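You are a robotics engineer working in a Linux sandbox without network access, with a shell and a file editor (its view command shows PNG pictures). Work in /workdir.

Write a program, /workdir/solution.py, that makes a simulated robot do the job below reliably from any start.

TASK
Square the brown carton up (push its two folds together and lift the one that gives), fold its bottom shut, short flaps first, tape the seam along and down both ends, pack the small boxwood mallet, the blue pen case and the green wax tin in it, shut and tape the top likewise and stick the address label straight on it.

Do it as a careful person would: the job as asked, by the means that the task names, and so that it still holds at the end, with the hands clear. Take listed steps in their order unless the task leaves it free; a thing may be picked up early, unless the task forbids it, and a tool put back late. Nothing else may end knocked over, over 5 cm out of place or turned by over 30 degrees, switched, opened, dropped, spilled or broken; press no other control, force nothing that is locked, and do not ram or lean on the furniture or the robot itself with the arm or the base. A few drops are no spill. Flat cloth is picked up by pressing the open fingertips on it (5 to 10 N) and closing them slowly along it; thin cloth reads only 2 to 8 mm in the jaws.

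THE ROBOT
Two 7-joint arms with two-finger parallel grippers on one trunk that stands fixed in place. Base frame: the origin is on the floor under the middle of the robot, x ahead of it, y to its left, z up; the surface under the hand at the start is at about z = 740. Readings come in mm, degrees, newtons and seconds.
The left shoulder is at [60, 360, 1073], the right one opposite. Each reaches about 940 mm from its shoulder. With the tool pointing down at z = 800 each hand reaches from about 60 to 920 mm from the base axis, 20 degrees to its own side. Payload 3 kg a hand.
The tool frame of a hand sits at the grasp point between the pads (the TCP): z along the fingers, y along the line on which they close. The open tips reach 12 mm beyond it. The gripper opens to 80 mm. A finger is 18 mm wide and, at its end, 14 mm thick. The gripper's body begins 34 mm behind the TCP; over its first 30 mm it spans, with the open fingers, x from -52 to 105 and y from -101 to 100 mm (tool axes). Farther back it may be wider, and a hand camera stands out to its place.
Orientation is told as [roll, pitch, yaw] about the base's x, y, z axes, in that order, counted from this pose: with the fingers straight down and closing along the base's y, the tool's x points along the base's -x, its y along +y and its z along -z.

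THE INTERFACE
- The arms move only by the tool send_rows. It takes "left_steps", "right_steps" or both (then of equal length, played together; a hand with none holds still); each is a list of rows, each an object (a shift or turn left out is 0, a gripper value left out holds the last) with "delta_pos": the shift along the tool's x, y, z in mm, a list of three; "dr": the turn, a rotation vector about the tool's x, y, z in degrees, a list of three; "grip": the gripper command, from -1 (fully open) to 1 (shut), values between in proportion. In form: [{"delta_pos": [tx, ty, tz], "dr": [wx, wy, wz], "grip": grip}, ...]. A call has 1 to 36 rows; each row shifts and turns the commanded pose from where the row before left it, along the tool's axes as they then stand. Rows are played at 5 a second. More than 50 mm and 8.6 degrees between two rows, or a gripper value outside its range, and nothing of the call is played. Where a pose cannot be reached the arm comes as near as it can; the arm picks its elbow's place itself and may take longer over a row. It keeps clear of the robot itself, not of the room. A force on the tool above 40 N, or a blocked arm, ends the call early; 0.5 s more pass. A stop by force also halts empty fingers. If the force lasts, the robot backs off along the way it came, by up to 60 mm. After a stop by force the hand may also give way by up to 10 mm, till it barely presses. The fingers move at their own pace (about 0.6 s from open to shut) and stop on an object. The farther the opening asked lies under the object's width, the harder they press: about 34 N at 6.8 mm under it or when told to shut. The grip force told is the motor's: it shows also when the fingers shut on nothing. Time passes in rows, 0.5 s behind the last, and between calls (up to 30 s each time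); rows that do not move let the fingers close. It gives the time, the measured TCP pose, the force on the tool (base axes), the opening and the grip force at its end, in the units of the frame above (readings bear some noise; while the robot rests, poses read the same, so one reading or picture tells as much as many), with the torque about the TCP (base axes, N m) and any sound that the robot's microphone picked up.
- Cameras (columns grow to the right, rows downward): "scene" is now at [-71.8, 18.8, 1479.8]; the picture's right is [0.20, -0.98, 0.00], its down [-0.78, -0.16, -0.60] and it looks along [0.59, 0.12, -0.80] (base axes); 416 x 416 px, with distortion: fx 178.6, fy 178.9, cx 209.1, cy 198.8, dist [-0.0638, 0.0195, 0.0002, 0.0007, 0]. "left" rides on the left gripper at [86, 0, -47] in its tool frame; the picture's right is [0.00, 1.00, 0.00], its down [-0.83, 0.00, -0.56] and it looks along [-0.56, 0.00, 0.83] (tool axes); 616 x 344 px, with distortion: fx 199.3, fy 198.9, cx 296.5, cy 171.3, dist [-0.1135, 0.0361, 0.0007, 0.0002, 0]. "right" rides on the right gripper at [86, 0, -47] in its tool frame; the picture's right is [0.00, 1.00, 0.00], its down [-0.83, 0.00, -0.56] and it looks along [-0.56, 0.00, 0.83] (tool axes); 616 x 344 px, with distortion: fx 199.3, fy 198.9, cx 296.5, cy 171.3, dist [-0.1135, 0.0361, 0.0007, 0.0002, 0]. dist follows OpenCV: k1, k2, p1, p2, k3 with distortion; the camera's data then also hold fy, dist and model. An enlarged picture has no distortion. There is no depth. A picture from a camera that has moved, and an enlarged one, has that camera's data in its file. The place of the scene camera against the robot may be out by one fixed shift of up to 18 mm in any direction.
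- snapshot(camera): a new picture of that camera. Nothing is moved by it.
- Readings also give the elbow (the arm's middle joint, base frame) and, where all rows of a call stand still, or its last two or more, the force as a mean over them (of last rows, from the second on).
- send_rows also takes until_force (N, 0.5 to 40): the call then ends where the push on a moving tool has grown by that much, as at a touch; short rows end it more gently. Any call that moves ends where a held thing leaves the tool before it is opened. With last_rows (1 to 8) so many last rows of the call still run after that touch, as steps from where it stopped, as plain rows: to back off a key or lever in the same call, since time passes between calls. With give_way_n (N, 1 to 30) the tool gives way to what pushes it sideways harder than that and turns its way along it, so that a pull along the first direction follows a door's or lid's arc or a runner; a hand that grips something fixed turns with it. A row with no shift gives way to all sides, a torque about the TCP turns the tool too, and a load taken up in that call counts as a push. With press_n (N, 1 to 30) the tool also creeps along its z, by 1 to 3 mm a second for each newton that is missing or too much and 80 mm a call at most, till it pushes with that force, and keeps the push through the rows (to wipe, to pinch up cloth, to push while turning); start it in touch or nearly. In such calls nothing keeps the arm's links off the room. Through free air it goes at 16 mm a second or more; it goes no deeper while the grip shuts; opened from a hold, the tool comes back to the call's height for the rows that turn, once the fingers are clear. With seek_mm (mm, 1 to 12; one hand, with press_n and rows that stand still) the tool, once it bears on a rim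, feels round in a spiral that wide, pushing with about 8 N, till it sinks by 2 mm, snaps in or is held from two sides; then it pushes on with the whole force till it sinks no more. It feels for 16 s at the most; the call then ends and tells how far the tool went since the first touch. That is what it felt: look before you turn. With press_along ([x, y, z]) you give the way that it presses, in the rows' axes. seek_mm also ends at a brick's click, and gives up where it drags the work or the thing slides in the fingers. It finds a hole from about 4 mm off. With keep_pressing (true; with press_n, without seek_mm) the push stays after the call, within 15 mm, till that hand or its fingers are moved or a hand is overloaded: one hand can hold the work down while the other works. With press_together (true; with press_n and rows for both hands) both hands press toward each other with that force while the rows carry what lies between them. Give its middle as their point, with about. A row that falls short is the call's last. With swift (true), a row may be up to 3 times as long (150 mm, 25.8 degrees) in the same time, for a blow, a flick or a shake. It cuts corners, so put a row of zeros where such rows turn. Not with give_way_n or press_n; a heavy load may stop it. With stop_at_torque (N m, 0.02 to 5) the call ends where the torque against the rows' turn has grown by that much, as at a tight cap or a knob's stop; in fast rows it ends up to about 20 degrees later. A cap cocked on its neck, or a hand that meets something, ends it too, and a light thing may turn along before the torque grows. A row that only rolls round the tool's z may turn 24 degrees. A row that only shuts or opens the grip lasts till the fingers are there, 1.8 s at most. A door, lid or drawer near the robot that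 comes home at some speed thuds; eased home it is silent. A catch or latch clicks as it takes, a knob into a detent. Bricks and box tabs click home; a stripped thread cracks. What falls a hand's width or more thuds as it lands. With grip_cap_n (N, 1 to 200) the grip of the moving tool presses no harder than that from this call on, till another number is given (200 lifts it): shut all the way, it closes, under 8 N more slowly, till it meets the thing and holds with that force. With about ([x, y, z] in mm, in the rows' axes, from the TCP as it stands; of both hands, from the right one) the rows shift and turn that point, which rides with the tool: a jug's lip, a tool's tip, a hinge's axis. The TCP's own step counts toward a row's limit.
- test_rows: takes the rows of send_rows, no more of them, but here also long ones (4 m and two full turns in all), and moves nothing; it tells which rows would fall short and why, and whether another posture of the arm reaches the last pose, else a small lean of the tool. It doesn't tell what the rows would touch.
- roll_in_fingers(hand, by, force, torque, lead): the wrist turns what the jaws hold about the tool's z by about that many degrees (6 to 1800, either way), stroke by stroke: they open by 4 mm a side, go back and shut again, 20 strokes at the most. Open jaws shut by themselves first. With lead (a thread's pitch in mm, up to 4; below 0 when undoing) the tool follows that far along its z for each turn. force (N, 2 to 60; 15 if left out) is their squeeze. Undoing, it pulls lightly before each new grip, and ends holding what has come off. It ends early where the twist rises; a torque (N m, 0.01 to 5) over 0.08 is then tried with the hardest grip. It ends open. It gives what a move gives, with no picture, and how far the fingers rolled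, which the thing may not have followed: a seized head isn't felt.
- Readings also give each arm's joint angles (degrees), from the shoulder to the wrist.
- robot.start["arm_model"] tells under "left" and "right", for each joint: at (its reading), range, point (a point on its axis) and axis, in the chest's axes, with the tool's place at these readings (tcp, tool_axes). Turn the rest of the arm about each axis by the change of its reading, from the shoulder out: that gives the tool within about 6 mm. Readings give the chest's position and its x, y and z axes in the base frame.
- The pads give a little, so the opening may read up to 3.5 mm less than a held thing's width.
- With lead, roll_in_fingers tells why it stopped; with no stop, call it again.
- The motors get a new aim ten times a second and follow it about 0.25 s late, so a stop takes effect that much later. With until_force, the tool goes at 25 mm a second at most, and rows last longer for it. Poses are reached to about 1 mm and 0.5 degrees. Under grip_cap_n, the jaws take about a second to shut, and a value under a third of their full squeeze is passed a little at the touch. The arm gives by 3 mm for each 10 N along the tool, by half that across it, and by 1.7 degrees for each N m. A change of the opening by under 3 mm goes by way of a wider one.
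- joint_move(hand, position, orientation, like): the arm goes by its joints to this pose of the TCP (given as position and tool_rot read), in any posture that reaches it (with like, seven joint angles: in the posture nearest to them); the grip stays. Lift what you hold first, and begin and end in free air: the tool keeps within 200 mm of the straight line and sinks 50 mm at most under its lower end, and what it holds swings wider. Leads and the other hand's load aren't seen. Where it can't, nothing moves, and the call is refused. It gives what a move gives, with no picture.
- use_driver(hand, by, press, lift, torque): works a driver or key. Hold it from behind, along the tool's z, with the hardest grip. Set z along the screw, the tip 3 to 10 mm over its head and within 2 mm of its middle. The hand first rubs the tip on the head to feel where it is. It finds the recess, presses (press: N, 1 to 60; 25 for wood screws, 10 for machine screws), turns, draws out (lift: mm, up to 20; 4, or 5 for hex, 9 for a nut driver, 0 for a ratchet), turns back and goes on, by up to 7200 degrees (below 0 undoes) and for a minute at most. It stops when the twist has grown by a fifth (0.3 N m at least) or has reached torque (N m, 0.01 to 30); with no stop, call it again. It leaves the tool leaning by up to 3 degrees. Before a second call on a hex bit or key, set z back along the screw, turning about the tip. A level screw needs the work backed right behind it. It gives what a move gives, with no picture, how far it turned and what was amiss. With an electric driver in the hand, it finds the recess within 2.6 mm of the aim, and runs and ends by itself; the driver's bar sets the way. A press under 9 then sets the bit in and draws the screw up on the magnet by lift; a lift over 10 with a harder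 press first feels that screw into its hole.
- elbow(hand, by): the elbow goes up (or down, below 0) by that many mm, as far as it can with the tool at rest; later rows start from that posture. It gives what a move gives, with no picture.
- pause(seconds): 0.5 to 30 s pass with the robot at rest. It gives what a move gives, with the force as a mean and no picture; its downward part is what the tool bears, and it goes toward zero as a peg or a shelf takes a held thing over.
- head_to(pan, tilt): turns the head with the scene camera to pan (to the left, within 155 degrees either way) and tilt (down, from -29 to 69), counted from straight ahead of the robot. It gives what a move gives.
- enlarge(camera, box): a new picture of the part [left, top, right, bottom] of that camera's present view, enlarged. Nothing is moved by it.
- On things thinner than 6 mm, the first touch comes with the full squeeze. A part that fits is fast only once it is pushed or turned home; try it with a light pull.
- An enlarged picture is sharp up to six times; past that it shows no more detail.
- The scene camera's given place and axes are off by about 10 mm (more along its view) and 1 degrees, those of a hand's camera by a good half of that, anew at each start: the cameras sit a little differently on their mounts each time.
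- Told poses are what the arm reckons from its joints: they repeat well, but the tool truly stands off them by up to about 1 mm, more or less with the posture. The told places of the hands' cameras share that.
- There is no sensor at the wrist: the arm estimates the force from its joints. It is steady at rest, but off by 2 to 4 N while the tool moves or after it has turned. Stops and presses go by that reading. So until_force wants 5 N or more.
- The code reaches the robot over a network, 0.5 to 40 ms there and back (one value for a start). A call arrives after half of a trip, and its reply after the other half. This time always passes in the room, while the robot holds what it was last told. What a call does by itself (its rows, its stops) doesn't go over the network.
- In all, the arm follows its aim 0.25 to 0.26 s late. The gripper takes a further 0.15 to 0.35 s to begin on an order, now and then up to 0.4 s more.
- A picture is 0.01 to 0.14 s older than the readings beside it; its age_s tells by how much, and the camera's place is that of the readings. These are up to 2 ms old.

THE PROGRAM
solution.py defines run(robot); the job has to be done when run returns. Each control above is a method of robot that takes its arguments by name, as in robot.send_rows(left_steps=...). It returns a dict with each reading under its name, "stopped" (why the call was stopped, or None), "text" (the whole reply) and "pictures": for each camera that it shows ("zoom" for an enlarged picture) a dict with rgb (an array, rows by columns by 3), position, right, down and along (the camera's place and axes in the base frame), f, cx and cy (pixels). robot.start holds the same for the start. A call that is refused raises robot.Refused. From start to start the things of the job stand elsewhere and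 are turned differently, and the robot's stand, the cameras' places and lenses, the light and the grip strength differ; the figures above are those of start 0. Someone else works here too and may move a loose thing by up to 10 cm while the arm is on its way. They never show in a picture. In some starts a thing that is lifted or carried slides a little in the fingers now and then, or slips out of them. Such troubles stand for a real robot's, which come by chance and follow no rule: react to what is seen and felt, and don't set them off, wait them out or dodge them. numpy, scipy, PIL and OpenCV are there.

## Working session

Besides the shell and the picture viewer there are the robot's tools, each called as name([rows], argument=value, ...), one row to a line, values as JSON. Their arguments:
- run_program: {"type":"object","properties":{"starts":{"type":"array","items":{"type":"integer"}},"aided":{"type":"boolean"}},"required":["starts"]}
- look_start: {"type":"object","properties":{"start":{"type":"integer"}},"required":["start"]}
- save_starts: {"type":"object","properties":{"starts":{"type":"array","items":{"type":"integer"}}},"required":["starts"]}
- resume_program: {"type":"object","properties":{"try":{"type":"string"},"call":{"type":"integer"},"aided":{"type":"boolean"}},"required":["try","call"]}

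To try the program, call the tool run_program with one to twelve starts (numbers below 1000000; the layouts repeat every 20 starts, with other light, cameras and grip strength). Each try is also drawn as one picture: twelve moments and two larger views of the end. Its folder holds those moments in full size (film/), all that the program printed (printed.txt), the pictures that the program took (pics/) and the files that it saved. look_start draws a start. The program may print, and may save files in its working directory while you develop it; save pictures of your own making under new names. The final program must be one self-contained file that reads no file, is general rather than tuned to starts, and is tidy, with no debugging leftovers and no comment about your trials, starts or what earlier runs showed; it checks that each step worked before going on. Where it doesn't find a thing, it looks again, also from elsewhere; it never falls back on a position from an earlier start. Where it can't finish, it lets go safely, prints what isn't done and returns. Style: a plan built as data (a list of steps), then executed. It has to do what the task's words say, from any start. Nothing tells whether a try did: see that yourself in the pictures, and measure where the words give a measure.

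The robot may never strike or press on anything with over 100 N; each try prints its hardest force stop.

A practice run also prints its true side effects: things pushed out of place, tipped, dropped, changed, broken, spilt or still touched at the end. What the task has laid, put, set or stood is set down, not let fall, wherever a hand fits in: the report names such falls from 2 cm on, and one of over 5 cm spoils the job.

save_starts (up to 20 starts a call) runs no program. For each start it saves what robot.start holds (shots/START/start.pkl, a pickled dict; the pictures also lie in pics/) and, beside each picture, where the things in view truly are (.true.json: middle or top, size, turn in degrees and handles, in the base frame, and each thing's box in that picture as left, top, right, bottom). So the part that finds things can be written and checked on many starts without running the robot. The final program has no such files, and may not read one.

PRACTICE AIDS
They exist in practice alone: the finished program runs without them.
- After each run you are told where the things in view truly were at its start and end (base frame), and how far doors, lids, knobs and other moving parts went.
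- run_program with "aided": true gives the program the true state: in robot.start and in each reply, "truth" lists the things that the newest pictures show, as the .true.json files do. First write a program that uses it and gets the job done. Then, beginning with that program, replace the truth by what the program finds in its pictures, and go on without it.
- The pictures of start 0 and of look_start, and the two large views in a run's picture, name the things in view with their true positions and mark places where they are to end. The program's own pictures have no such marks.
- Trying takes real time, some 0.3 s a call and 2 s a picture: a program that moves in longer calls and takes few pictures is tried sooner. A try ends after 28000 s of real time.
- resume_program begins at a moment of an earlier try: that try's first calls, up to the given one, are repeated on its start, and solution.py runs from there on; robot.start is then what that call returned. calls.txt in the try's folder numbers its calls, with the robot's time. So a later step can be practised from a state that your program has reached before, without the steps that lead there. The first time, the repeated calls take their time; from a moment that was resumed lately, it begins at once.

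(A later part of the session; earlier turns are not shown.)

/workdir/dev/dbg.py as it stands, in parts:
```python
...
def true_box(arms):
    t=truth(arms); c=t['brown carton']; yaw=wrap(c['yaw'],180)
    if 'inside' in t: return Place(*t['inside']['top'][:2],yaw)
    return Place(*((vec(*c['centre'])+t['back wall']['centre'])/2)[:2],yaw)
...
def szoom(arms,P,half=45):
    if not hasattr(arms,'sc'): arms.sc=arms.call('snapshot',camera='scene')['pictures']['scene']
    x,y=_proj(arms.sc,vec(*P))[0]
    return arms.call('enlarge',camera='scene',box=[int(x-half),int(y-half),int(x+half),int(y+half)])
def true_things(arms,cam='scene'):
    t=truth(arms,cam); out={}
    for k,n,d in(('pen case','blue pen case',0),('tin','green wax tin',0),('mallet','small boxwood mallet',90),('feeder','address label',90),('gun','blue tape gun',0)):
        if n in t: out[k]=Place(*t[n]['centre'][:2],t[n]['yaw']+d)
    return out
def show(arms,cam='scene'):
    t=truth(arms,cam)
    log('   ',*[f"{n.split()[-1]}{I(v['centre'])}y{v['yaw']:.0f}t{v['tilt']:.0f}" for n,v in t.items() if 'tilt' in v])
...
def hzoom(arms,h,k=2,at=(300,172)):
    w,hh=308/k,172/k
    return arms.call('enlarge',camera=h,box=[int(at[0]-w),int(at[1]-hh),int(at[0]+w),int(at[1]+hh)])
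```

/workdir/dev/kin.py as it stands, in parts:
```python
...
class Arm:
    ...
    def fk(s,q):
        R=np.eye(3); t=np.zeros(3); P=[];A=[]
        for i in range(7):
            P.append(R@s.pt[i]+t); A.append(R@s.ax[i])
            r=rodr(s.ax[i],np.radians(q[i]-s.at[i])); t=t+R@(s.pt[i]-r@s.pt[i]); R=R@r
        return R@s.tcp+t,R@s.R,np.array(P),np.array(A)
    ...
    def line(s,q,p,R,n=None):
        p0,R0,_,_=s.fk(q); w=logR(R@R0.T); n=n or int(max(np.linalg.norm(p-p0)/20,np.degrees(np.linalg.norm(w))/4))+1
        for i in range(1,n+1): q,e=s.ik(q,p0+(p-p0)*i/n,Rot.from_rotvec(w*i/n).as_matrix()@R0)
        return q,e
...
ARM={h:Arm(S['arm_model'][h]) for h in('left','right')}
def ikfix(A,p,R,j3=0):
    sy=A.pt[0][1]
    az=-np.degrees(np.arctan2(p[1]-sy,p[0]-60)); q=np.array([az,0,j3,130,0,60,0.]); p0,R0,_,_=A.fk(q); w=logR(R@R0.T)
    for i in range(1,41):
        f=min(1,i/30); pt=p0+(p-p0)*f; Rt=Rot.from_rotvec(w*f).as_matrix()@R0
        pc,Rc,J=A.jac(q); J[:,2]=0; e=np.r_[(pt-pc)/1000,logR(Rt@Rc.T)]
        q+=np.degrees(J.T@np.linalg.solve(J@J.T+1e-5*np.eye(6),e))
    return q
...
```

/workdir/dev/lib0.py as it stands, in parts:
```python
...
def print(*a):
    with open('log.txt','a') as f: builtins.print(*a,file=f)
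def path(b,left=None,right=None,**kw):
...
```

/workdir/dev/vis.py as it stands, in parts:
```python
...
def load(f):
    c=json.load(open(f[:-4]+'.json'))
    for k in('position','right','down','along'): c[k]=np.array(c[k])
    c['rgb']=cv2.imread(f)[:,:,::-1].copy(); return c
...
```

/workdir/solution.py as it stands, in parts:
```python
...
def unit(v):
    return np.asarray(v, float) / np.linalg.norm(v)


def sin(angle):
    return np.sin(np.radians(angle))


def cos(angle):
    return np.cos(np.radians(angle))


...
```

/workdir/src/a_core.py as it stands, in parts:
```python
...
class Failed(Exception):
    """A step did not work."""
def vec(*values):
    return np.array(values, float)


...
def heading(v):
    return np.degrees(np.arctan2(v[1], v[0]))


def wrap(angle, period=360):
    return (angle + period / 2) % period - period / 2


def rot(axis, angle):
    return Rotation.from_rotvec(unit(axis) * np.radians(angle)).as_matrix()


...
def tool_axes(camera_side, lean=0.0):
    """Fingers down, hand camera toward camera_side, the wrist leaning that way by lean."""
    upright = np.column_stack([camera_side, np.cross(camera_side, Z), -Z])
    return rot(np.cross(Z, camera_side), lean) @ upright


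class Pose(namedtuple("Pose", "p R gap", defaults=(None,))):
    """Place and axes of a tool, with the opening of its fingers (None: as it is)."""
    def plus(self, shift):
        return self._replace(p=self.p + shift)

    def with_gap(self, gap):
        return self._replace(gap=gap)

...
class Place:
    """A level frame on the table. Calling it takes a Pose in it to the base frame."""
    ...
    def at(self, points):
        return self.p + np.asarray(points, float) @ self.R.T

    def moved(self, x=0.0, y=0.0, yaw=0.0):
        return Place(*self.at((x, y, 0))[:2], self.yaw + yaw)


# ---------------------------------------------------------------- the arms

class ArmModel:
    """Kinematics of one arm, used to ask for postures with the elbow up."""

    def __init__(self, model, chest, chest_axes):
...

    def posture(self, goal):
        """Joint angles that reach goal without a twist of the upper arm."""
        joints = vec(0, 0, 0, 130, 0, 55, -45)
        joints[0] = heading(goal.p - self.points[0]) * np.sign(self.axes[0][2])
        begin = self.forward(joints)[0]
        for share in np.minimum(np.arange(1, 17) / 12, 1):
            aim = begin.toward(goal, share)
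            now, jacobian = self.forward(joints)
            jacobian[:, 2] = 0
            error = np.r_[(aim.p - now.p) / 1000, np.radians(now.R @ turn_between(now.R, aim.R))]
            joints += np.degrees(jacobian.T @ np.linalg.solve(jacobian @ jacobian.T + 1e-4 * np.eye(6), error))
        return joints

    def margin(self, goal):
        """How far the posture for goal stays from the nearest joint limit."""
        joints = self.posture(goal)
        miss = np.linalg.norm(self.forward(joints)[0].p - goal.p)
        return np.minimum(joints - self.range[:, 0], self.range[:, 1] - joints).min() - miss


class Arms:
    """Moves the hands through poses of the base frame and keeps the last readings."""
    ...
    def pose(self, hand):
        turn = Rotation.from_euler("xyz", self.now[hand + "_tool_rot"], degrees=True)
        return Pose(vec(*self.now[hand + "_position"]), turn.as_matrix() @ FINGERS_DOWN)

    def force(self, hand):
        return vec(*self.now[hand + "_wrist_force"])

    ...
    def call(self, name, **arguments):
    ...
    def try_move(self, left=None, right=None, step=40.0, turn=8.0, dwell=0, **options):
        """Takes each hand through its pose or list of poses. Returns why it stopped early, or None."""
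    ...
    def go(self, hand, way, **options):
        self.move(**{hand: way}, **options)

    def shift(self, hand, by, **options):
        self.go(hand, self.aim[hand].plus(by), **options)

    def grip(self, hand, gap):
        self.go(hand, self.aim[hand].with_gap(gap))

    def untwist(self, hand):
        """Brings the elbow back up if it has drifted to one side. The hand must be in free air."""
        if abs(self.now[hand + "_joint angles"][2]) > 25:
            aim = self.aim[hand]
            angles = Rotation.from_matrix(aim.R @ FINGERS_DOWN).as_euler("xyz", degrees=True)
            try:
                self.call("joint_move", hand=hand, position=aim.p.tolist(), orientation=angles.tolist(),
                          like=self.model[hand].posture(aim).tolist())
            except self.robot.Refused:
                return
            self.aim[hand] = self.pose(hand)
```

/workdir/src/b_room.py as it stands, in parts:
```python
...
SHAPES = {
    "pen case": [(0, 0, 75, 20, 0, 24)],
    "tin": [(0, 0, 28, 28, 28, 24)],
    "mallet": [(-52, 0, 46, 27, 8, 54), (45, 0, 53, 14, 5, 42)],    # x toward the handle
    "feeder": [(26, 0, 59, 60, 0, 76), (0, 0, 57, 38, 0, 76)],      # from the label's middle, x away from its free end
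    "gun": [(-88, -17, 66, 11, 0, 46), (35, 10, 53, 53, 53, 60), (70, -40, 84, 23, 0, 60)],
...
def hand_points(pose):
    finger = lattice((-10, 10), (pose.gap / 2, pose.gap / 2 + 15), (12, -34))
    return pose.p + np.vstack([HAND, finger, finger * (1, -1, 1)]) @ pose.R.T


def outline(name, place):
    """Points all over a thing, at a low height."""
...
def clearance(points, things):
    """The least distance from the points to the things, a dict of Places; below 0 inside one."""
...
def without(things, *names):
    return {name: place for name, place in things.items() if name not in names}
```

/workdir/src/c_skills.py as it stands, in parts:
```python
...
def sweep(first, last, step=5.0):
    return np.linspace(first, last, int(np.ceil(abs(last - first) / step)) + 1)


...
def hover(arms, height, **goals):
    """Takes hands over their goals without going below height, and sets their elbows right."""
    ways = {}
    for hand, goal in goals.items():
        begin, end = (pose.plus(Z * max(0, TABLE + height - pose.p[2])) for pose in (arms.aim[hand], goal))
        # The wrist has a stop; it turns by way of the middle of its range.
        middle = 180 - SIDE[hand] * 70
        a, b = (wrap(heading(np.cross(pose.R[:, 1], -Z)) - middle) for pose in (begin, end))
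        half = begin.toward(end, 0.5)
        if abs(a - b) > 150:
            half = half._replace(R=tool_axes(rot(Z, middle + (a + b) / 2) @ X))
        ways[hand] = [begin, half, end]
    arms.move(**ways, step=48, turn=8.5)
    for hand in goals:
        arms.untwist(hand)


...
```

```bash
cd /workdir && python3 - <<'E'
import json
print({tuple(t['foot_top_z']) for s in range(20) for t in json.load(open(f'shots/{s}/pics/000_scene.true.json'))['things'] if 'pen' in t['name']})
print({(t['name'],tuple(t['size'])) for s in range(20) for t in json.load(open(f'shots/{s}/pics/000_scene.true.json'))['things'] if 'size' in t})
E
sed -i 's/    "gun": \[(-88.*/&\n    "open carton": [(0, 0, 124, 89, 0, 190), (0, 0, 122, 155, 0, 165)],/' src/b_room.py
cat > src/d_pack.py <<'E'


# ---------------------------------------------------------------- packing

# hold: the hand in the thing's Place; turns: turns of that Place that leave the thing alike;
# laid: the hand in the carton's Place as it lets go. The hand fits in only along the carton,
# so the pen case goes in crosswise with the tin on it, and the mallet head first beside them.
Item = namedtuple("Item", "width hold turns laid")
ITEMS = {
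    "pen case": Item(40, Pose(vec(0, 0, 20), tool_axes(X, -23), 66), (0, 180),
                     Pose(vec(0, 8, 24), tool_axes(Y, -23))),
    "tin": Item(56, Pose(vec(0, 0, 20), tool_axes(X, -25), 80), range(0, 360, 20),
                Pose(vec(0, 36, 48), tool_axes(Y, -25))),
    "mallet": Item(24, Pose(vec(25, 0, 27), tool_axes(X, 6), 56), (0,),
                   Pose(vec(15, -42, 77), rot(X, -20) @ tool_axes(X, -14))),
}


def feel(arms, hand, pose, push, above=4.0, below=10.0):
    """Lowers the hand toward pose step by step till it pushes; returns how far over pose that was."""
    arms.go(hand, pose.plus(above * Z), step=10, dwell=3)
    free = arms.force(hand)[2]
    for height in np.arange(above - 1.5, -below, -1.5):
        arms.go(hand, pose.plus(height * Z), dwell=2)
        if arms.force(hand)[2] - free > push:
            return height
    raise Failed("the fingers meet nothing")


def best_pose(arms, hand, poses, things, room=8):
    """Of the poses within reach, the one with most room round the hand; None if there is none."""
    rated = [(min(clearance(hand_points(pose), things), 30), pose) for pose in poses]
    rated = [(free, arms.model[hand].margin(pose), pose) for free, pose in rated if free >= room]
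    rated = [(free + min(margin, 40) / 4, pose) for free, margin, pose in rated if margin > 6]
    return max(rated, key=lambda entry: entry[0])[1] if rated else None


def best_hold(arms, name, place, things):
    item = ITEMS[name]
    return best_pose(arms, "left", [place.moved(yaw=turn)(item.hold) for turn in item.turns], without(things, name))


def drag(arms, hand, touch, place, goal):
    """Presses the fingertips on a thing at touch and slides it from place to goal."""
    hover(arms, 230, **{hand: touch})
    arms.go(hand, touch.plus(30 * Z))
    feel(arms, hand, touch, 5)
    pressed = place.inside(arms.aim[hand])
    arms.go(hand, [place.toward(goal, share)(pressed) for share in sweep(0, 1, 0.1)], step=8, turn=3)
    arms.shift(hand, 200 * Z)


def drag_clear(arms, name, things):
    """Slides a thing to the nearest place where the hand has room to take it."""
    place, others = things[name], without(things, name)
    top = SHAPES[name][0][5]
    touch = best_pose(arms, "left", [place.moved(x=x, yaw=turn)(Pose(vec(0, 0, top + 12), tool_axes(Y), 70))
                                     for turn in ITEMS[name].turns for x in (0, -20, 20)], others, room=2)
    moves = sorted(((x, y, turn) for x in range(-120, 121, 20) for y in range(-120, 121, 20) for turn in range(-60, 61, 20)),
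                   key=np.linalg.norm)
    now = min(8, clearance(outline(name, place), others))
    for move in moves:
        goal = place.moved(*move)
        if all(clearance(outline(name, place.toward(goal, share)), others) >= now for share in (1, 0.75, 0.5, 0.25)) \
                and best_hold(arms, name, goal, things):
            return drag(arms, "left", touch, place, goal)
    raise Failed(f"there is no room to take the {name}")


def take(arms, name, hold):
    hover(arms, 230, left=hold)
    arms.go("left", hold.plus(50 * Z))
    arms.go("left", hold, step=10)
    arms.grip("left", 0)
    arms.shift("left", 20 * Z, step=7)
    arms.shift("left", 220 * Z)


def lay_in(arms, name, box):
    item = ITEMS[name]
    laid = box(item.laid)
    hover(arms, 280, left=laid)
    arms.go("left", laid.plus(90 * Z), step=20)
    arms.go("left", laid.plus(40 * Z), step=10)
    arms.go("left", laid.plus(15 * Z), step=5)
    arms.try_move(laid, step=3, until_force=7)
    szoom(arms,box.at((0,0,100)))
    arms.grip("left", item.width + 14)
    arms.shift("left", 30 * Z, step=10)
    arms.shift("left", 200 * Z)
E
python3 - <<'E'
s=open('/workdir/src/a_core.py').read()
s=s.replace('''        return Place(*self.at((x, y, 0))[:2], self.yaw + yaw)
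''','''        return Place(*self.at((x, y, 0))[:2], self.yaw + yaw)

    def inside(self, pose):
        return Pose((pose.p - self.p) @ self.R, self.R.T @ pose.R, pose.gap)

    def toward(self, other, share):
        return Place(*(self.p + share * (other.p - self.p))[:2], self.yaw + share * wrap(other.yaw - self.yaw))
''')
open('/workdir/src/a_core.py','w').write(s)
E
dev/mk - <<'E'
def run(robot):
    import time
    arms=Arms(robot); box=true_box(arms); log(box.x,box.y,box.yaw)
    for pan in(130,-150):
        arms.call('head_to',pan=pan,tilt=30); arms.call('enlarge',camera='scene',box=[0,0,415,415])
    arms.call('head_to',pan=5,tilt=52)
    th=true_things(arms); th['open carton']=box
    for name in ITEMS:
        t0=time.process_time()
        if not best_hold(arms,name,th[name],th):
            drag_clear(arms,name,th); log('cpu',time.process_time()-t0); th.update(true_things(arms,'left')); show(arms,'left')
        take(arms,name,best_hold(arms,name,th[name],th)); hzoom(arms,'left',1.05); show(arms,'left')
        lay_in(arms,name,box); del th[name]; show(arms,'left')
    hover(arms,300,left=Pose(vec(400,330,1050),tool_axes(Y)))
    show(arms); szoom(arms,box.at((0,0,100)))
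E
```

```text
{(740.0, 764.0)}
{('blue tape gun', (307.0, 125.0, 58.0)), ('leaflet', (420.0, 193.0, 265.0)), ('green wax tin', (56.0, 56.0, 24.0)), ('blue pen case', (150.0, 40.0, 24.0)), ('brown carton', (240.0, 101.0, 4.0)), ('small boxwood mallet', (54.0, 54.0, 195.0)), ('brown carton inside', (228.0, 158.0)), ('label feeder', (120.0, 118.0, 75.0)), ('address label', (76.0, 114.0, 0.0))}
```

resume_program(try="038_start0", call=133, aided=true)

```text
start 0: the program crashed; ended at 337 s after 19 calls; force stops 0; side effects: none; picture: runs/039_start0/film.png
truly, at the start (base frame, mm): brown carton middle [410.0, -5.0, 742.0], turned -90.0 degrees; small boxwood mallet middle [299.0, 252.0, 765.0], turned 0.0 degrees; brown carton inside top [365.0, -5.0, 828.0], turned -90.0 degrees; blue pen case middle [463.0, 255.0, 752.0], turned -88.0 degrees; green wax tin middle [385.0, 210.0, 752.0], turned -90.0 degrees; address label middle [570.0, 235.0, 815.0], turned -90.0 degrees; brown carton left wall middle [410.0, 30.0, 749.0], turned to 2.0 degrees (shut 90.0, open 0.0); brown carton left bottom flap middle [320.0, 30.0, 749.0], turned to 0.0 degrees (shut 90.0, open 0.0); brown carton left top flap middle [500.0, 30.0, 749.0], turned to 0.0 degrees (shut 90.0, open 0.0); brown carton front bottom flap middle [316.0, -5.0, 742.0], turned to 0.0 degrees (shut 90.0, open 0.0); brown carton front top flap middle [504.0, -5.0, 742.0], turned to 0.0 degrees (shut 90.0, open 0.0); brown carton back wall middle [410.0, -175.0, 752.0], turned to 178.0 degrees (shut 90.0, open 0.0); label feeder middle [596.0, 235.0, 777.0], turned -90.0 degrees; brown carton back bottom flap middle [316.0, -175.0, 752.0], turned to 0.0 degrees (shut 90.0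, open 0.0); brown carton back top flap middle [504.0, -175.0, 752.0], turned to 0.0 degrees (shut 90.0, open 0.0)
truly, at the end (base frame, mm): brown carton middle [548.0, 76.0, 792.0], turned 0.0 degrees; small boxwood mallet middle [299.0, 252.0, 765.0], turned 0.0 degrees; blue pen case middle [454.0, 279.0, 752.0], turned -77.0 degrees; green wax tin middle [385.0, 210.0, 752.0], turned -90.0 degrees; address label middle [571.0, 263.0, 815.0], turned -101.0 degrees; brown carton front top flap middle [548.0, 109.0, 871.0], turned to -49.3 degrees (shut 90.0, open 0.0); label feeder middle [596.0, 258.0, 777.0], turned -101.0 degrees; blue tape gun middle [423.0, -416.0, 769.0], turned 10.0 degrees; brown carton left top flap middle [427.0, -11.0, 882.0], turned to 1.1 degrees (shut 90.0, open 0.0); brown carton back top flap middle [548.0, -131.0, 871.0], turned to -49.8 degrees (shut 90.0, open 0.0); brown carton left wall middle [426.0, -11.0, 792.0], turned to 89.9 degrees (shut 90.0, open 0.0); brown carton right top flap middle [670.0, -11.0, 882.0], turned to 0.0 degrees (shut 90.0, open 0.0); brown carton back wall middle [548.0, -98.0, 792.0], turned to 90.1 degrees (shut 90.0, open 0.0); brown carton right wall middle [670.0, -11.0, 792.0], turned to 89.9 degrees (shut 90.0, open 0.0); brown carton right bottom flap middle [627.0, -11.0, 746.0], turned to 89.9 degrees (shut 90.0, open 0.0)
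truly, parts that move: brown carton left wall turns from 90 (shut) to 0 (open) degrees: 2 at the start, 2 to 89.9 on the way, 89.9 at the end; brown carton left bottom flap turns from 90 (shut) to 0 (open) degrees: 0 at the start, 0 to 0 on the way, 0 at the end; brown carton left top flap turns from 90 (shut) to 0 (open) degrees: 0 at the start, 0 to 1.1 on the way, 1.1 at the end; brown carton front bottom flap turns from 90 (shut) to 0 (open) degrees: 0 at the start, 0 to 0 on the way, 0 at the end; brown carton front top flap turns from 90 (shut) to 0 (open) degrees: 0 at the start, -49.3 to 1.4 on the way, -49.3 at the end; brown carton back wall turns from 90 (shut) to 0 (open) degrees: 178 at the start, 90.1 to 178 on the way, 90.1 at the end; brown carton back bottom flap turns from 90 (shut) to 0 (open) degrees: 0 at the start, 0 to 0 on the way, 0 at the end; brown carton back top flap turns from 90 (shut) to 0 (open) degrees: 0 at the start, -49.8 to 1.4 on the way, -49.8 at the end
Traceback (most recent call last):
  File "solution.py", line 670, in run
    take(arms,name,best_hold(arms,name,th[name],th)); hzoom(arms,'left',1.05); show(arms,'left')
    ~~~~^^^^^^^^^^^^^^^^^^^^^^^^^^^^^^^^^^^^^^^^^^^^
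  File "solution.py", line 573, in take
    hover(arms, 230, left=hold)
    ~~~~~^^^^^^^^^^^^^^^^^^^^^^
  File "solution.py", line 334, in hover
    begin, end = (pose.plus(Z * max(0, TABLE + height - pose.p[2])) for pose in (arms.aim[hand], goal))
    ^^^^^^^^^^
  File "solution.py", line 334, in <genexpr>
    begin, end = (pose.plus(Z * max(0, TABLE + height - pose.p[2])) for pose in (arms.aim[hand], goal))
                  ^^^^^^^^^
AttributeError: 'NoneType' object has no attribute 'plus'
```

```bash
cd /workdir && dev/out 4
```

```text
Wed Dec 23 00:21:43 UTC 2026
548 -11 0
2 run t311 C[548,76,792]y0t90 bt:-50 ft:-49 lt:1 
4 run t315 
6 run t318 
8 hover t323 l[463,275,970] F[4,-2,-3] g70 lw:90 rb:90 rt:0 
9 untwist t325 l[463,275,970] F[4,-2,-4] g70 q[12,-15,0,151,0,44,-166] 
10 drag t326 l[463,275,806] F[4,-3,-4] g70 
11 feel t328 l[462,275,780] F[3,-2,-4] g70 
12 feel t329 l[462,275,778] F[4,-1,-3] g70 
13 feel t330 l[462,275,777] F[3,-2,-3] g70 
14 feel t331 l[462,275,776] F[4,-3,-2] g70 
15 feel t332 l[462,275,776] F[2,-2,3] g70 
16 drag t335 l[434,313,776] F[4,-4,3] g70 
17 drag t337 l[433,314,972] F[4,-2,-4] g70 
cpu 0.25364214799999996
    carton[548,76,792]y0t90 mallet[299,252,765]y0t91 case[454,279,752]y-77t0 tin[385,210,752]y-90t0 label[571,263,815]y-101t0 feeder[596,258,777]y-101t0 gun[423,-416,769]y10t0
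152 336.8 s snapshot
```

View /workdir/view/m.png

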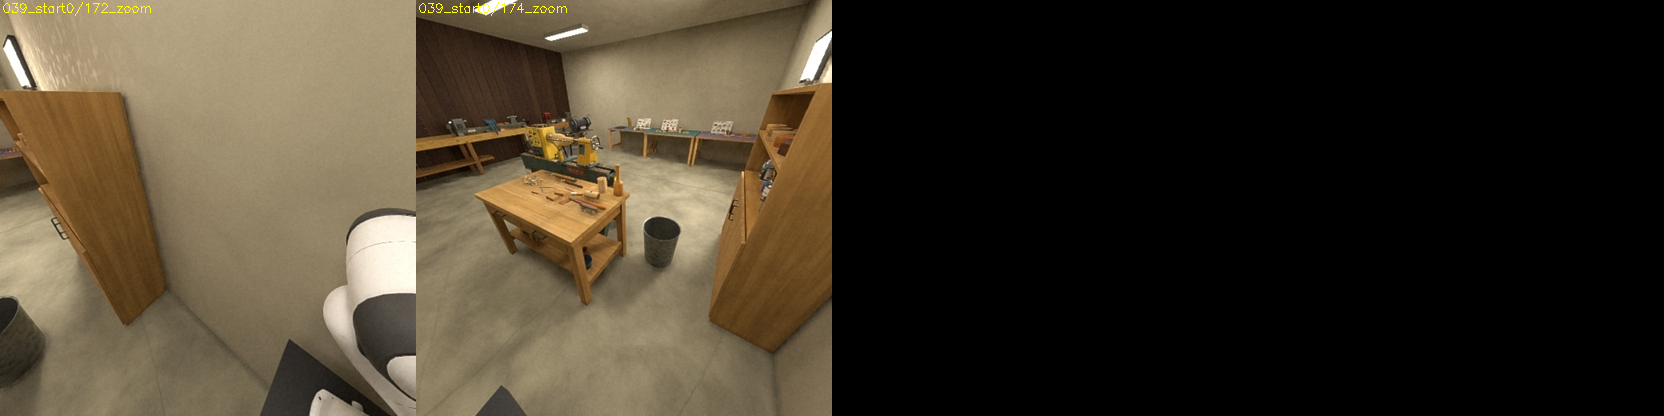

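```bash
cd /workdir
python3 - <<'E'
s=open('/workdir/src/d_pack.py').read()
a=s.index('def drag_clear'); b=s.index('def take(')
s=s[:a]+'''def set_clear(arms, name, things):
    """Takes a thing wherever it can be reached and sets it down where the hand has room."""
    item, place, others = ITEMS[name], things[name], without(things, name)
    hold = best_pose(arms, "left", [place.moved(x=x, yaw=turn)(item.hold._replace(R=tool_axes(X, lean)))
                                    for x in item.slides for turn in item.turns for lean in (0, -20, -40)], others, room=4)
    moves = sorted(((x, y, turn) for x in range(-200, 201, 20) for y in range(-200, 201, 20) for turn in range(-60, 61, 20)),
                   key=np.linalg.norm)
    for move in moves if hold else ():
        goal = place.moved(*move)
        laid = goal(place.inside(hold))
        if clearance(outline(name, goal), others) > 12 and best_pose(arms, "left", [laid], others, 12) \\
                and best_hold(arms, name, goal, things, 18):
            take(arms, name, hold)
            arms.go("left", laid.plus(120 * Z))
            arms.go("left", laid.plus(15 * Z), step=20)
            arms.go("left", laid, step=4)
            arms.shift("left", 200 * Z)
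            return
    raise Failed(f"there is no room to take the {name}")


'''+s[b:]
s=s.replace('''arms.go("left", laid.plus(120 * Z))
            arms.go("left", laid.plus(15 * Z), step=20)
            arms.go("left", laid, step=4)
''','''arms.go("left", [laid.with_gap(0).plus(z * Z) for z in (120, 15)], step=20)
            arms.go("left", laid.with_gap(0), step=4)
            arms.grip("left", hold.gap)
''')
s=s.replace('def best_hold(arms, name, place, things):','def best_hold(arms, name, place, things, room=8):').replace('for turn in item.turns], without(things, name))','for turn in item.turns], without(things, name), room)')
s=s.replace('"width hold turns laid"','"width hold turns slides laid"').replace('(0, 180),\n','(0, 180), (0, -25, 25, -45, 45, -62, 62),\n').replace('range(0, 360, 20),\n','range(0, 360, 20), (0,),\n').replace('56), (0,),\n','56), (0,), (0, 20),\n')
open('/workdir/src/d_pack.py','w').write(s)
E
dev/mk - <<'E'
def run(robot):
    import time
    arms=Arms(robot); box=true_box(arms); log(box.x,box.y,box.yaw)
    th=true_things(arms); th['open carton']=box
    for name in ITEMS:
        t0=time.process_time()
        if not best_hold(arms,name,th[name],th):
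            set_clear(arms,name,th); log('cpu',time.process_time()-t0); th.update(true_things(arms,'left')); show(arms,'left')
        take(arms,name,best_hold(arms,name,th[name],th)); hzoom(arms,'left',1.05); show(arms,'left')
        lay_in(arms,name,box); del th[name]; show(arms,'left')
    hover(arms,300,left=Pose(vec(400,330,1050),tool_axes(Y)))
    show(arms); szoom(arms,box.at((0,0,100)))
E
```

```text
(no output)
```

resume_program(try="038_start0", call=133, aided=true)

```text
start 0: the program crashed; ended at 308 s after 2 calls; force stops 0; side effects: none; picture: runs/040_start0/film.png
truly, at the start (base frame, mm): brown carton middle [410.0, -5.0, 742.0], turned -90.0 degrees; small boxwood mallet middle [299.0, 252.0, 765.0], turned 0.0 degrees; brown carton inside top [365.0, -5.0, 828.0], turned -90.0 degrees; blue pen case middle [463.0, 255.0, 752.0], turned -88.0 degrees; green wax tin middle [385.0, 210.0, 752.0], turned -90.0 degrees; address label middle [570.0, 235.0, 815.0], turned -90.0 degrees; brown carton left wall middle [410.0, 30.0, 749.0], turned to 2.0 degrees (shut 90.0, open 0.0); brown carton left bottom flap middle [320.0, 30.0, 749.0], turned to 0.0 degrees (shut 90.0, open 0.0); brown carton left top flap middle [500.0, 30.0, 749.0], turned to 0.0 degrees (shut 90.0, open 0.0); brown carton front bottom flap middle [316.0, -5.0, 742.0], turned to 0.0 degrees (shut 90.0, open 0.0); brown carton front top flap middle [504.0, -5.0, 742.0], turned to 0.0 degrees (shut 90.0, open 0.0); brown carton back wall middle [410.0, -175.0, 752.0], turned to 178.0 degrees (shut 90.0, open 0.0); label feeder middle [596.0, 235.0, 777.0], turned -90.0 degrees; brown carton back bottom flap middle [316.0, -175.0, 752.0], turned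 to 0.0 degrees (shut 90.0, open 0.0); brown carton back top flap middle [504.0, -175.0, 752.0], turned to 0.0 degrees (shut 90.0, open 0.0)
truly, at the end (base frame, mm): brown carton middle [548.0, 76.0, 792.0], turned 0.0 degrees; small boxwood mallet middle [299.0, 252.0, 765.0], turned 0.0 degrees; blue pen case middle [463.0, 255.0, 752.0], turned -88.0 degrees; green wax tin middle [385.0, 210.0, 752.0], turned -90.0 degrees; address label middle [571.0, 263.0, 815.0], turned -101.0 degrees; blue tape gun middle [423.0, -416.0, 769.0], turned 10.0 degrees; brown carton back top flap middle [548.0, -131.0, 871.0], turned to -49.8 degrees (shut 90.0, open 0.0); brown carton front top flap middle [548.0, 109.0, 871.0], turned to -49.3 degrees (shut 90.0, open 0.0); label feeder middle [596.0, 258.0, 777.0], turned -101.0 degrees; brown carton back wall middle [548.0, -98.0, 792.0], turned to 90.1 degrees (shut 90.0, open 0.0); brown carton left top flap middle [427.0, -11.0, 882.0], turned to 1.1 degrees (shut 90.0, open 0.0)
truly, parts that move: brown carton left wall turns from 90 (shut) to 0 (open) degrees: 2 at the start, 2 to 2 on the way, 2 at the end; brown carton left bottom flap turns from 90 (shut) to 0 (open) degrees: 0 at the start, 0 to 0 on the way, 0 at the end; brown carton left top flap turns from 90 (shut) to 0 (open) degrees: 0 at the start, 0 to 1.1 on the way, 1.1 at the end; brown carton front bottom flap turns from 90 (shut) to 0 (open) degrees: 0 at the start, 0 to 0 on the way, 0 at the end; brown carton front top flap turns from 90 (shut) to 0 (open) degrees: 0 at the start, -49.3 to 0 on the way, -49.3 at the end; brown carton back wall turns from 90 (shut) to 0 (open) degrees: 178 at the start, 90.1 to 178 on the way, 90.1 at the end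; brown carton back bottom flap turns from 90 (shut) to 0 (open) degrees: 0 at the start, 0 to 0 on the way, 0 at the end; brown carton back top flap turns from 90 (shut) to 0 (open) degrees: 0 at the start, -49.8 to 0 on the way, -49.8 at the end
Traceback (most recent call last):
  File "solution.py", line 670, in run
    set_clear(arms,name,th); log('cpu',time.process_time()-t0); th.update(true_things(arms,'left')); show(arms,'left')
    ~~~~~~~~~^^^^^^^^^^^^^^
  File "solution.py", line 573, in set_clear
    raise Failed(f"there is no room to take the {name}")
<run_path>.Failed: there is no room to take the pen case
```

```bash
cd /workdir && dev/out 4
```

```text
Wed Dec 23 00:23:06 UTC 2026
548 -11 0
135 308.4 s snapshot
```

View /workdir/view/m.png

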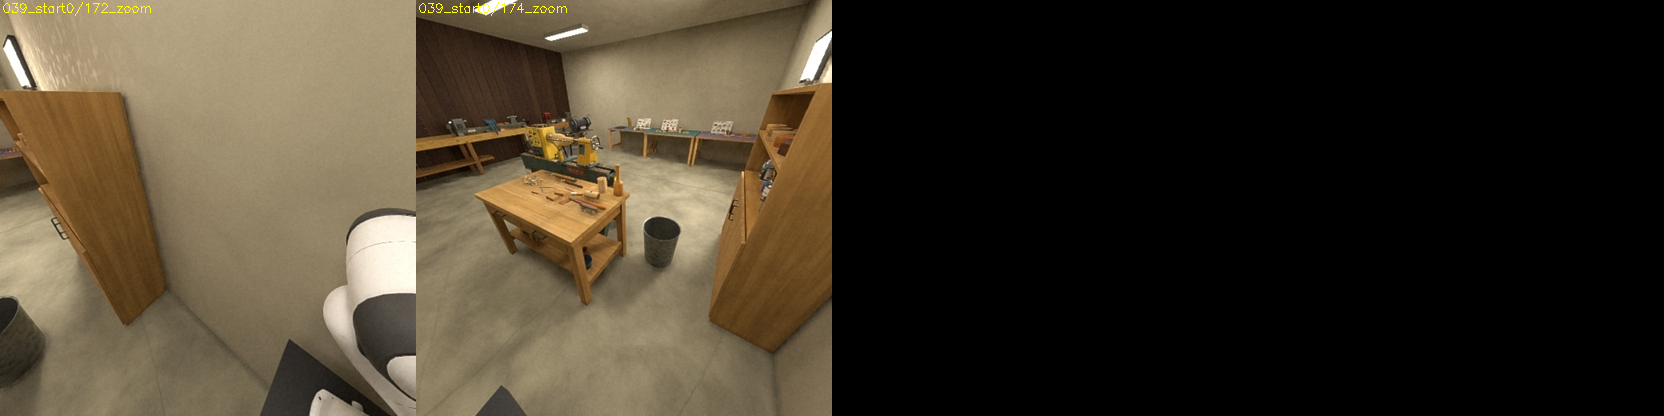

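```bash
cd /workdir && dev/mk - <<'E'
def run(robot):
    import time
    arms=Arms(robot); box=true_box(arms); log(box.x,box.y,box.yaw)
    th=true_things(arms); th['open carton']=box
    p=th['pen case']; drag(arms,'left',p(Pose(vec(0,0,36),tool_axes(-Y),70)),p,p.moved(x=-120)); th.update(true_things(arms,'left')); show(arms,'left')
    for name in ITEMS:
        t0=time.process_time()
        if not best_hold(arms,name,th[name],th):
            set_clear(arms,name,th); log('cpu',time.process_time()-t0); th.update(true_things(arms,'left')); show(arms,'left')
        take(arms,name,best_hold(arms,name,th[name],th)); hzoom(arms,'left',1.05); show(arms,'left')
        lay_in(arms,name,box); del th[name]; show(arms,'left')
    hover(arms,300,left=Pose(vec(400,330,1050),tool_axes(Y)))
    show(arms); szoom(arms,box.at((0,0,100)))
E
```

```text
(no output)
```

resume_program(try="039_start0", call=152, aided=true)

```text
start 0: the program crashed; ended at 385 s after 33 calls; force stops 0; side effects: none; picture: runs/041_start0/film.png
truly, at the start (base frame, mm): brown carton middle [410.0, -5.0, 742.0], turned -90.0 degrees; small boxwood mallet middle [299.0, 252.0, 765.0], turned 0.0 degrees; brown carton inside top [365.0, -5.0, 828.0], turned -90.0 degrees; blue pen case middle [463.0, 255.0, 752.0], turned -88.0 degrees; green wax tin middle [385.0, 210.0, 752.0], turned -90.0 degrees; address label middle [570.0, 235.0, 815.0], turned -90.0 degrees; brown carton left wall middle [410.0, 30.0, 749.0], turned to 2.0 degrees (shut 90.0, open 0.0); brown carton left bottom flap middle [320.0, 30.0, 749.0], turned to 0.0 degrees (shut 90.0, open 0.0); brown carton left top flap middle [500.0, 30.0, 749.0], turned to 0.0 degrees (shut 90.0, open 0.0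); brown carton front bottom flap middle [316.0, -5.0, 742.0], turned to 0.0 degrees (shut 90.0, open 0.0); brown carton front top flap middle [504.0, -5.0, 742.0], turned to 0.0 degrees (shut 90.0, open 0.0); brown carton back wall middle [410.0, -175.0, 752.0], turned to 178.0 degrees (shut 90.0, open 0.0); label feeder middle [596.0, 235.0, 777.0], turned -90.0 degrees; brown carton back bottom flap middle [316.0, -175.0, 752.0], turned to 0.0 degrees (shut 90.0, open 0.0); brown carton back top flap middle [504.0, -175.0, 752.0], turned to 0.0 degrees (shut 90.0, open 0.0)
truly, at the end (base frame, mm): brown carton middle [548.0, 76.0, 792.0], turned 0.0 degrees; small boxwood mallet middle [299.0, 252.0, 765.0], turned 0.0 degrees; blue pen case middle [551.0, -8.0, 756.0], turned 90.0 degrees; green wax tin middle [385.0, 210.0, 752.0], turned -90.0 degrees; address label middle [571.0, 263.0, 815.0], turned -101.0 degrees; brown carton front bottom flap middle [548.0, 33.0, 742.0], turned to 90.1 degrees (shut 90.0, open 0.0); brown carton back wall middle [548.0, -98.0, 792.0], turned to 90.1 degrees (shut 90.0, open 0.0); brown carton right bottom flap middle [627.0, -11.0, 746.0], turned to 89.9 degrees (shut 90.0, open 0.0); brown carton left wall middle [426.0, -11.0, 792.0], turned to 89.9 degrees (shut 90.0, open 0.0); brown carton front top flap middle [548.0, 109.0, 871.0], turned to -49.3 degrees (shut 90.0, open 0.0); brown carton back top flap middle [548.0, -131.0, 871.0], turned to -49.7 degrees (shut 90.0, open 0.0); brown carton left top flap middle [427.0, -11.0, 882.0], turned to 1.0 degrees (shut 90.0, open 0.0); brown carton right top flap middle [670.0, -11.0, 882.0], turned to 0.0 degrees (shut 90.0, open 0.0); label feeder middle [596.0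, 258.0, 777.0], turned -101.0 degrees; blue tape gun middle [423.0, -416.0, 769.0], turned 10.0 degrees; leaflet middle [809.0, -290.0, 873.0], turned -90.0 degrees
truly, parts that move: brown carton left wall turns from 90 (shut) to 0 (open) degrees: 2 at the start, 2 to 89.9 on the way, 89.9 at the end; brown carton left bottom flap turns from 90 (shut) to 0 (open) degrees: 0 at the start, 0 to 89.9 on the way, 89.9 at the end; brown carton left top flap turns from 90 (shut) to 0 (open) degrees: 0 at the start, 0 to 2.3 on the way, 1 at the end; brown carton front bottom flap turns from 90 (shut) to 0 (open) degrees: 0 at the start, 0 to 90.1 on the way, 90.1 at the end; brown carton front top flap turns from 90 (shut) to 0 (open) degrees: 0 at the start, -49.3 to 0 on the way, -49.3 at the end; brown carton back wall turns from 90 (shut) to 0 (open) degrees: 178 at the start, 90.1 to 178 on the way, 90.1 at the end; brown carton back bottom flap turns from 90 (shut) to 0 (open) degrees: 0 at the start, 0 to 90 on the way, 90 at the end; brown carton back top flap turns from 90 (shut) to 0 (open) degrees: 0 at the start, -49.8 to 0 on the way, -49.7 at the end
Traceback (most recent call last):
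  File "solution.py", line 673, in run
    lay_in(arms,name,box); del th[name]; show(arms,'left')
    ~~~~~~^^^^^^^^^^^^^^^
  File "solution.py", line 595, in lay_in
    arms.shift("left", 30 * Z, step=10)
    ~~~~~~~~~~^^^^^^^^^^^^^^^^^^^^^^^^^
  File "solution.py", line 220, in shift
    self.go(hand, self.aim[hand].plus(by), **options)
    ~~~~~~~^^^^^^^^^^^^^^^^^^^^^^^^^^^^^^^^^^^^^^^^^^
  File "solution.py", line 217, in go
    self.move(**{hand: way}, **options)
    ~~~~~~~~~^^^^^^^^^^^^^^^^^^^^^^^^^^
  File "solution.py", line 214, in move
    raise Failed(stopped)
<run_path>.Failed: the left hand fell 9 mm short
```

```bash
cd /workdir && dev/out 4
```

```text
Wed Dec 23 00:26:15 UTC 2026
548 -11 0
3 hover t342 l[454,278,971] F[-2,0,2] g70 C[548,76,792]y0t90 bt:-50 fb:90 ft:-49 lb:90 lt:1 lw:90 rt:0 
4 drag t344 l[454,278,808] F[-2,-1,2] g70 rb:90 
5 feel t345 l[454,278,781] F[-1,1,2] g70 
6 feel t346 l[454,278,780] F[0,0,2] g70 
7 feel t348 l[454,278,778] F[-1,0,2] g70 
8 feel t349 l[454,278,777] F[0,0,1] g70 
9 feel t350 l[454,278,776] F[-2,0,2] g70 
10 feel t351 l[454,278,776] F[-2,0,7] g70 
11 feel t352 l[454,278,776] F[-3,1,9] g70 
12 drag t357 l[428,394,776] F[-1,-2,12] g70 
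13 drag t358 l[427,396,971] F[-1,0,0] g70 
    carton[548,76,792]y0t90 mallet[299,252,765]y0t91 case[428,395,752]y-77t0 tin[385,210,752]y-90t0 label[571,263,815]y-101t0 gun[423,-416,769]y10t0 feeder[596,258,777]y-101t0
16 hover t362 l[429,395,971] F[-4,2,3] g66 
17 untwist t363 l[428,395,970] F[-5,2,5] g66 q[-13,-21,0,158,32,48,68] 
18 take t364 l[428,395,810] F[-5,2,5] g66 
19 take t366 l[429,395,760] F[-4,2,5] g66 
20 take t367 l[429,395,760] F[-3,2,5] g39 
21 take t368 l[428,395,780] F[-4,1,4] g39 
22 take t370 l[427,395,1000] F[-4,2,5] g39 
    carton[548,76,792]y0t90 mallet[299,252,765]y0t91 case[427,395,991]y-77t0 tin[385,210,752]y-90t0 label[571,263,815]y-101t0 gun[423,-416,769]y10t0 feeder[596,258,777]y-101t0
25 hover t376 l[547,-4,1020] F[2,-1,-4] g39 
26 lay_in t378 l[548,-3,854] F[1,-2,-3] g39 
27 lay_in t379 l[548,-3,804] F[2,-2,-4] g39 
28 lay_in t381 l[548,-3,778] F[2,-2,-2] g39 
29 lay_in t382 l[551,-6,771] F[0,0,-2] g39 C[548,76,793]y0t90 lt:2 hardest press of base, trunk or arm so far: 38 N
32 lay_in t384 l[551,-6,771] F[0,-1,0] g54 C[548,76,792]y0t90 hardest press of base, trunk or arm so far: 38 N
33 lay_in t385 l[548,-4,793] F[0,0,-1] g54 lt:1 hardest press of base, trunk or arm so far: 38 N
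185 384.7 s send_rows
```

View /workdir/view/m.png

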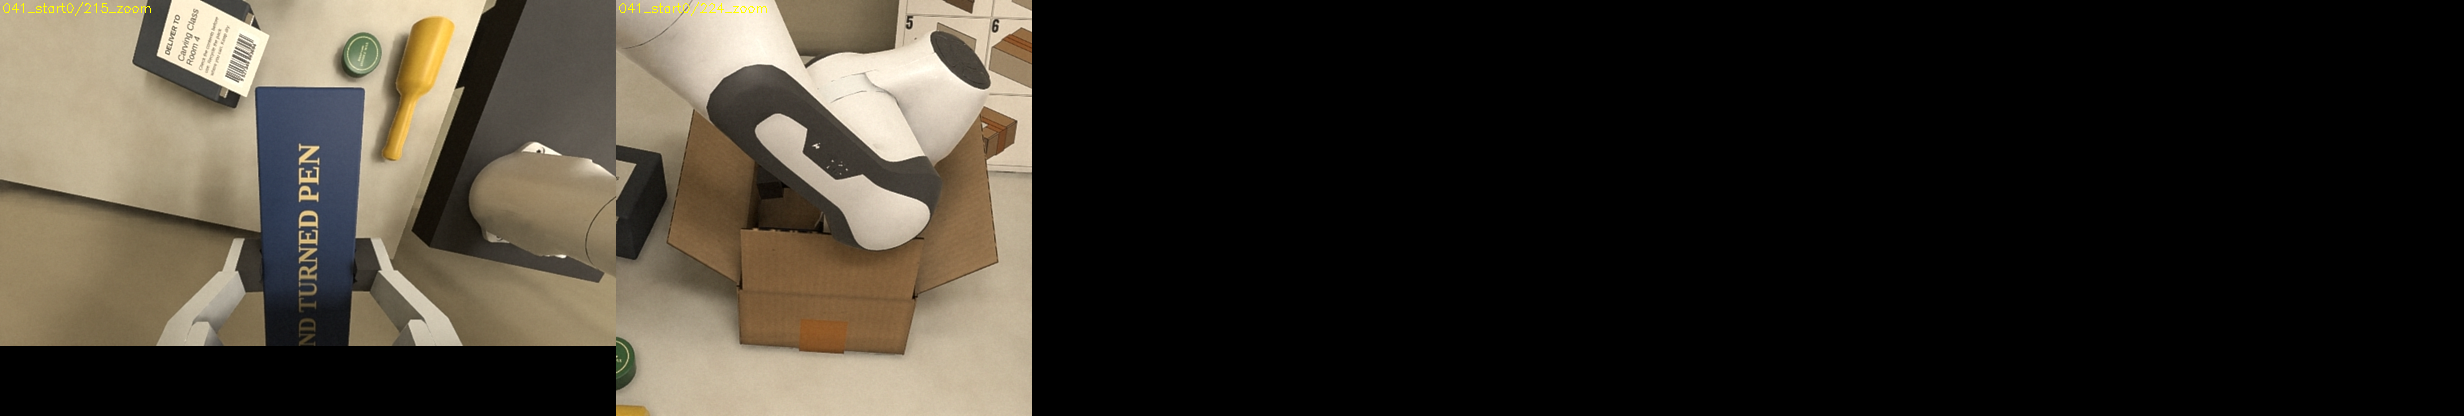

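```bash
cd /workdir && cat > dev/links.py <<'E'
import sys,json; sys.path[:0]=['/workdir','/workdir/dev']
from kin import *
from solution import *
def bulge(h,q,s1=115,r=50):
    p,R,P,A=ARM[h].fk(np.array(q,float))
    a=A[5]; w=P[5]+a*((P[4]-P[5])@a)
    u=unit(np.cross(a,A[4])); v=np.cross(a,u); sg=1
    return w,a,P[3],np.array([w+sg*a*s+r*(cos(t)*u+sin(t)*v) for s in np.arange(-50,s1+1,5) for t in range(0,360,8)])
E
python3 - <<'E'
import sys; sys.path.insert(0,'dev')
from links import *
r=[json.loads(l) for l in open('runs/041_start0/replies.jsonl')][28]
q=r['left_joint angles']; print(q,r['left_position'],r['left_tool_rot'],r['left_elbow'])
w,a,e,B=bulge('left',q); print(w-(548,-11,740),a,e)
print(ARM['left'].ax.round(2),ARM['right'].ax.round(2)[5], ARM['left'].rng)
E
```

```text
[25.3, 46.1, 17.8, 96.9, -36.2, 59.3, -25.6] [551.0, -5.9, 770.9] [0.9, 22.6, -89.5] [305.1, 216.9, 1235.0]
[-37.98969651  -1.77670755 251.95514293] [0.89803257 0.40136579 0.18011942] [ 304.32328943  216.57802905 1235.53754591]
[[ 0.    0.   -1.  ]
 [ 0.07  1.    0.  ]
 [ 0.58 -0.04 -0.81]
 [ 0.11  0.99  0.03]
 [-0.9   0.09  0.44]
 [ 0.1   1.    0.  ]
 [ 0.   -0.    1.  ]] [-0.67  0.74  0.  ] [[-164.  164.]
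 [ -99.   99.]
 [-164.  164.]
 [   6.  174.]
 [-164.  164.]
 [ -33.  179.]
 [-209.  119.]]
```

```bash
cd /workdir && cat >> dev/links.py <<'E'
def flap_edges(box,rim=104,ang=49):
    e=[(sx*122,y,rim+81) for sx in(-1,1) for y in range(-85,86,5)]+[(x,sy*(87+85*sin(ang)),rim+85*cos(ang)) for sy in(-1,1) for x in range(-120,121,5)]
    return box.at(e)
def bulge_clear(h,q,E):
    w,a,_,_=bulge(h,q); d=E-w; s=-d@a; rad=np.linalg.norm(d+np.outer(s,a),axis=1)
    return np.maximum(rad-51,np.maximum(s-130,-55-s)).min()
E
python3 - <<'E'
import sys; sys.path.insert(0,'dev')
from links import *
A=ARM['left']
for bx in((500,58),(546,-10),(520,-50),(620,-60),(680,0)):
  box=Place(*bx)
  for lean,roll in((-23,0),(-23,5)):
    o=[]
    for tw in(0,20,40,60,80):
        g=box(Pose(vec(0,8,30),rot(Y,roll)@tool_axes(Y,lean)))
        q=ikfix(A,g.p+250*Z,g.R,tw); e0=A.fk(q)[2][3][1]; q,e=A.line(q,g.p,g.R)
        o.append(f"tw{tw}: c{bulge_clear('left',q,flap_edges(box)):.0f} ey{e0:.0f} m{A.margin(q).min():.0f}")
    print(bx,lean,roll,' | '.join(o))
E
```

```text
(500, 58) -23 0 tw0: c-6 ey279 m56 | tw20: c-1 ey290 m57 | tw40: c4 ey304 m58 | tw60: c8 ey326 m55 | tw80: c304 ey509 m0
(500, 58) -23 5 tw0: c-4 ey274 m59 | tw20: c3 ey287 m60 | tw40: c9 ey303 m59 | tw60: c13 ey330 m53 | tw80: c17 ey217 m0
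(546, -10) -23 0 tw0: c-8 ey231 m55 | tw20: c-2 ey252 m54 | tw40: c3 ey277 m50 | tw60: c7 ey307 m42 | tw80: c-17 ey335 m4
(546, -10) -23 5 tw0: c-6 ey225 m54 | tw20: c1 ey248 m52 | tw40: c7 ey274 m48 | tw60: c13 ey304 m40 | tw80: c-0 ey39 m0
(520, -50) -23 0 tw0: c-6 ey215 m54 | tw20: c-0 ey236 m53 | tw40: c5 ey259 m48 | tw60: c9 ey286 m41 | tw80: c89 ey410 m0
(520, -50) -23 5 tw0: c-3 ey210 m53 | tw20: c4 ey232 m51 | tw40: c10 ey255 m47 | tw60: c15 ey282 m39 | tw80: c-27 ey257 m0
(620, -60) -23 0 tw0: c-12 ey182 m40 | tw20: c-7 ey204 m39 | tw40: c-3 ey224 m34 | tw60: c0 ey241 m26 | tw80: c-5 ey74 m0
(620, -60) -23 5 tw0: c-10 ey176 m37 | tw20: c-4 ey195 m36 | tw40: c1 ey212 m31 | tw60: c5 ey224 m23 | tw80: c-20 ey437 m0
(680, 0) -23 0 tw0: c-18 ey201 m38 | tw20: c-12 ey223 m36 | tw40: c-8 ey243 m31 | tw60: c-5 ey260 m24 | tw80: c-18 ey96 m0
(680, 0) -23 5 tw0: c-12 ey194 m34 | tw20: c-10 ey211 m32 | tw40: c-5 ey226 m28 | tw60: c-2 ey236 m21 | tw80: c-14 ey121 m1
```

```bash
cd /workdir
python3 - <<'E'
s=open('/workdir/src/a_core.py').read()
s=s.replace('''    def posture(self, goal):
        """Joint angles that reach goal without a twist of the upper arm."""
        joints = vec(0, 0, 0, 130, 0, 55, -45)
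        joints[0] = heading(goal.p - self.points[0]) * np.sign(self.axes[0][2])''','''    def posture(self, goal, twist=0):
        """Joint angles that reach goal with that twist of the upper arm."""
        joints = vec(-heading(goal.p - self.points[0]) - twist, 0, twist, 130, 0, 55, -45)''')
s=s.replace('''    def untwist(self, hand):
        """Brings the elbow back up if it has drifted to one side. The hand must be in free air."""
        if abs(self.now[hand + "_joint angles"][2]) > 25:''','''    def set_elbow(self, hand, twist=0):
        """Gives the upper arm about that twist; at 0 the elbow is up. The hand must be in free air."""
        if abs(self.now[hand + "_joint angles"][2] - twist) > (8 if twist else 25):''').replace('posture(aim)','posture(aim, twist)')
open('/workdir/src/a_core.py','w').write(s)
s=open('/workdir/src/d_pack.py').read()
s=s.replace('vec(0, 8, 24)','vec(0, 8, 38)').replace('''    hover(arms, 280, left=laid)
''','''    hover(arms, 280, left=laid)
    arms.set_elbow("left", 45)
''')
open('/workdir/src/d_pack.py','w').write(s)
E
sed -i 's/arms.untwist/arms.set_elbow/' src/c_skills.py
dev/mk - <<'E'
def run(robot):
    arms=Arms(robot); box=true_box(arms); log(box.x,box.y,box.yaw)
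    th=true_things(arms); th['open carton']=box
    for name in ITEMS:
        if name!='pen case': th.update(true_things(arms)); th.pop('pen case',0); take(arms,name,best_hold(arms,name,th[name],th)); hzoom(arms,'left',1.05); show(arms,'left')
        lay_in(arms,name,box); th.pop(name,0); show(arms,'left')
    hover(arms,300,left=Pose(vec(400,330,1050),tool_axes(Y)))
    show(arms); szoom(arms,box.at((0,0,100)))
E
sed -n 174,178p runs/041_start0/calls.txt
```

```text
174 370.0 s send_rows
175 370.0 s enlarge
176 370.0 s snapshot
177 375.5 s send_rows
178 377.9 s send_rows
```

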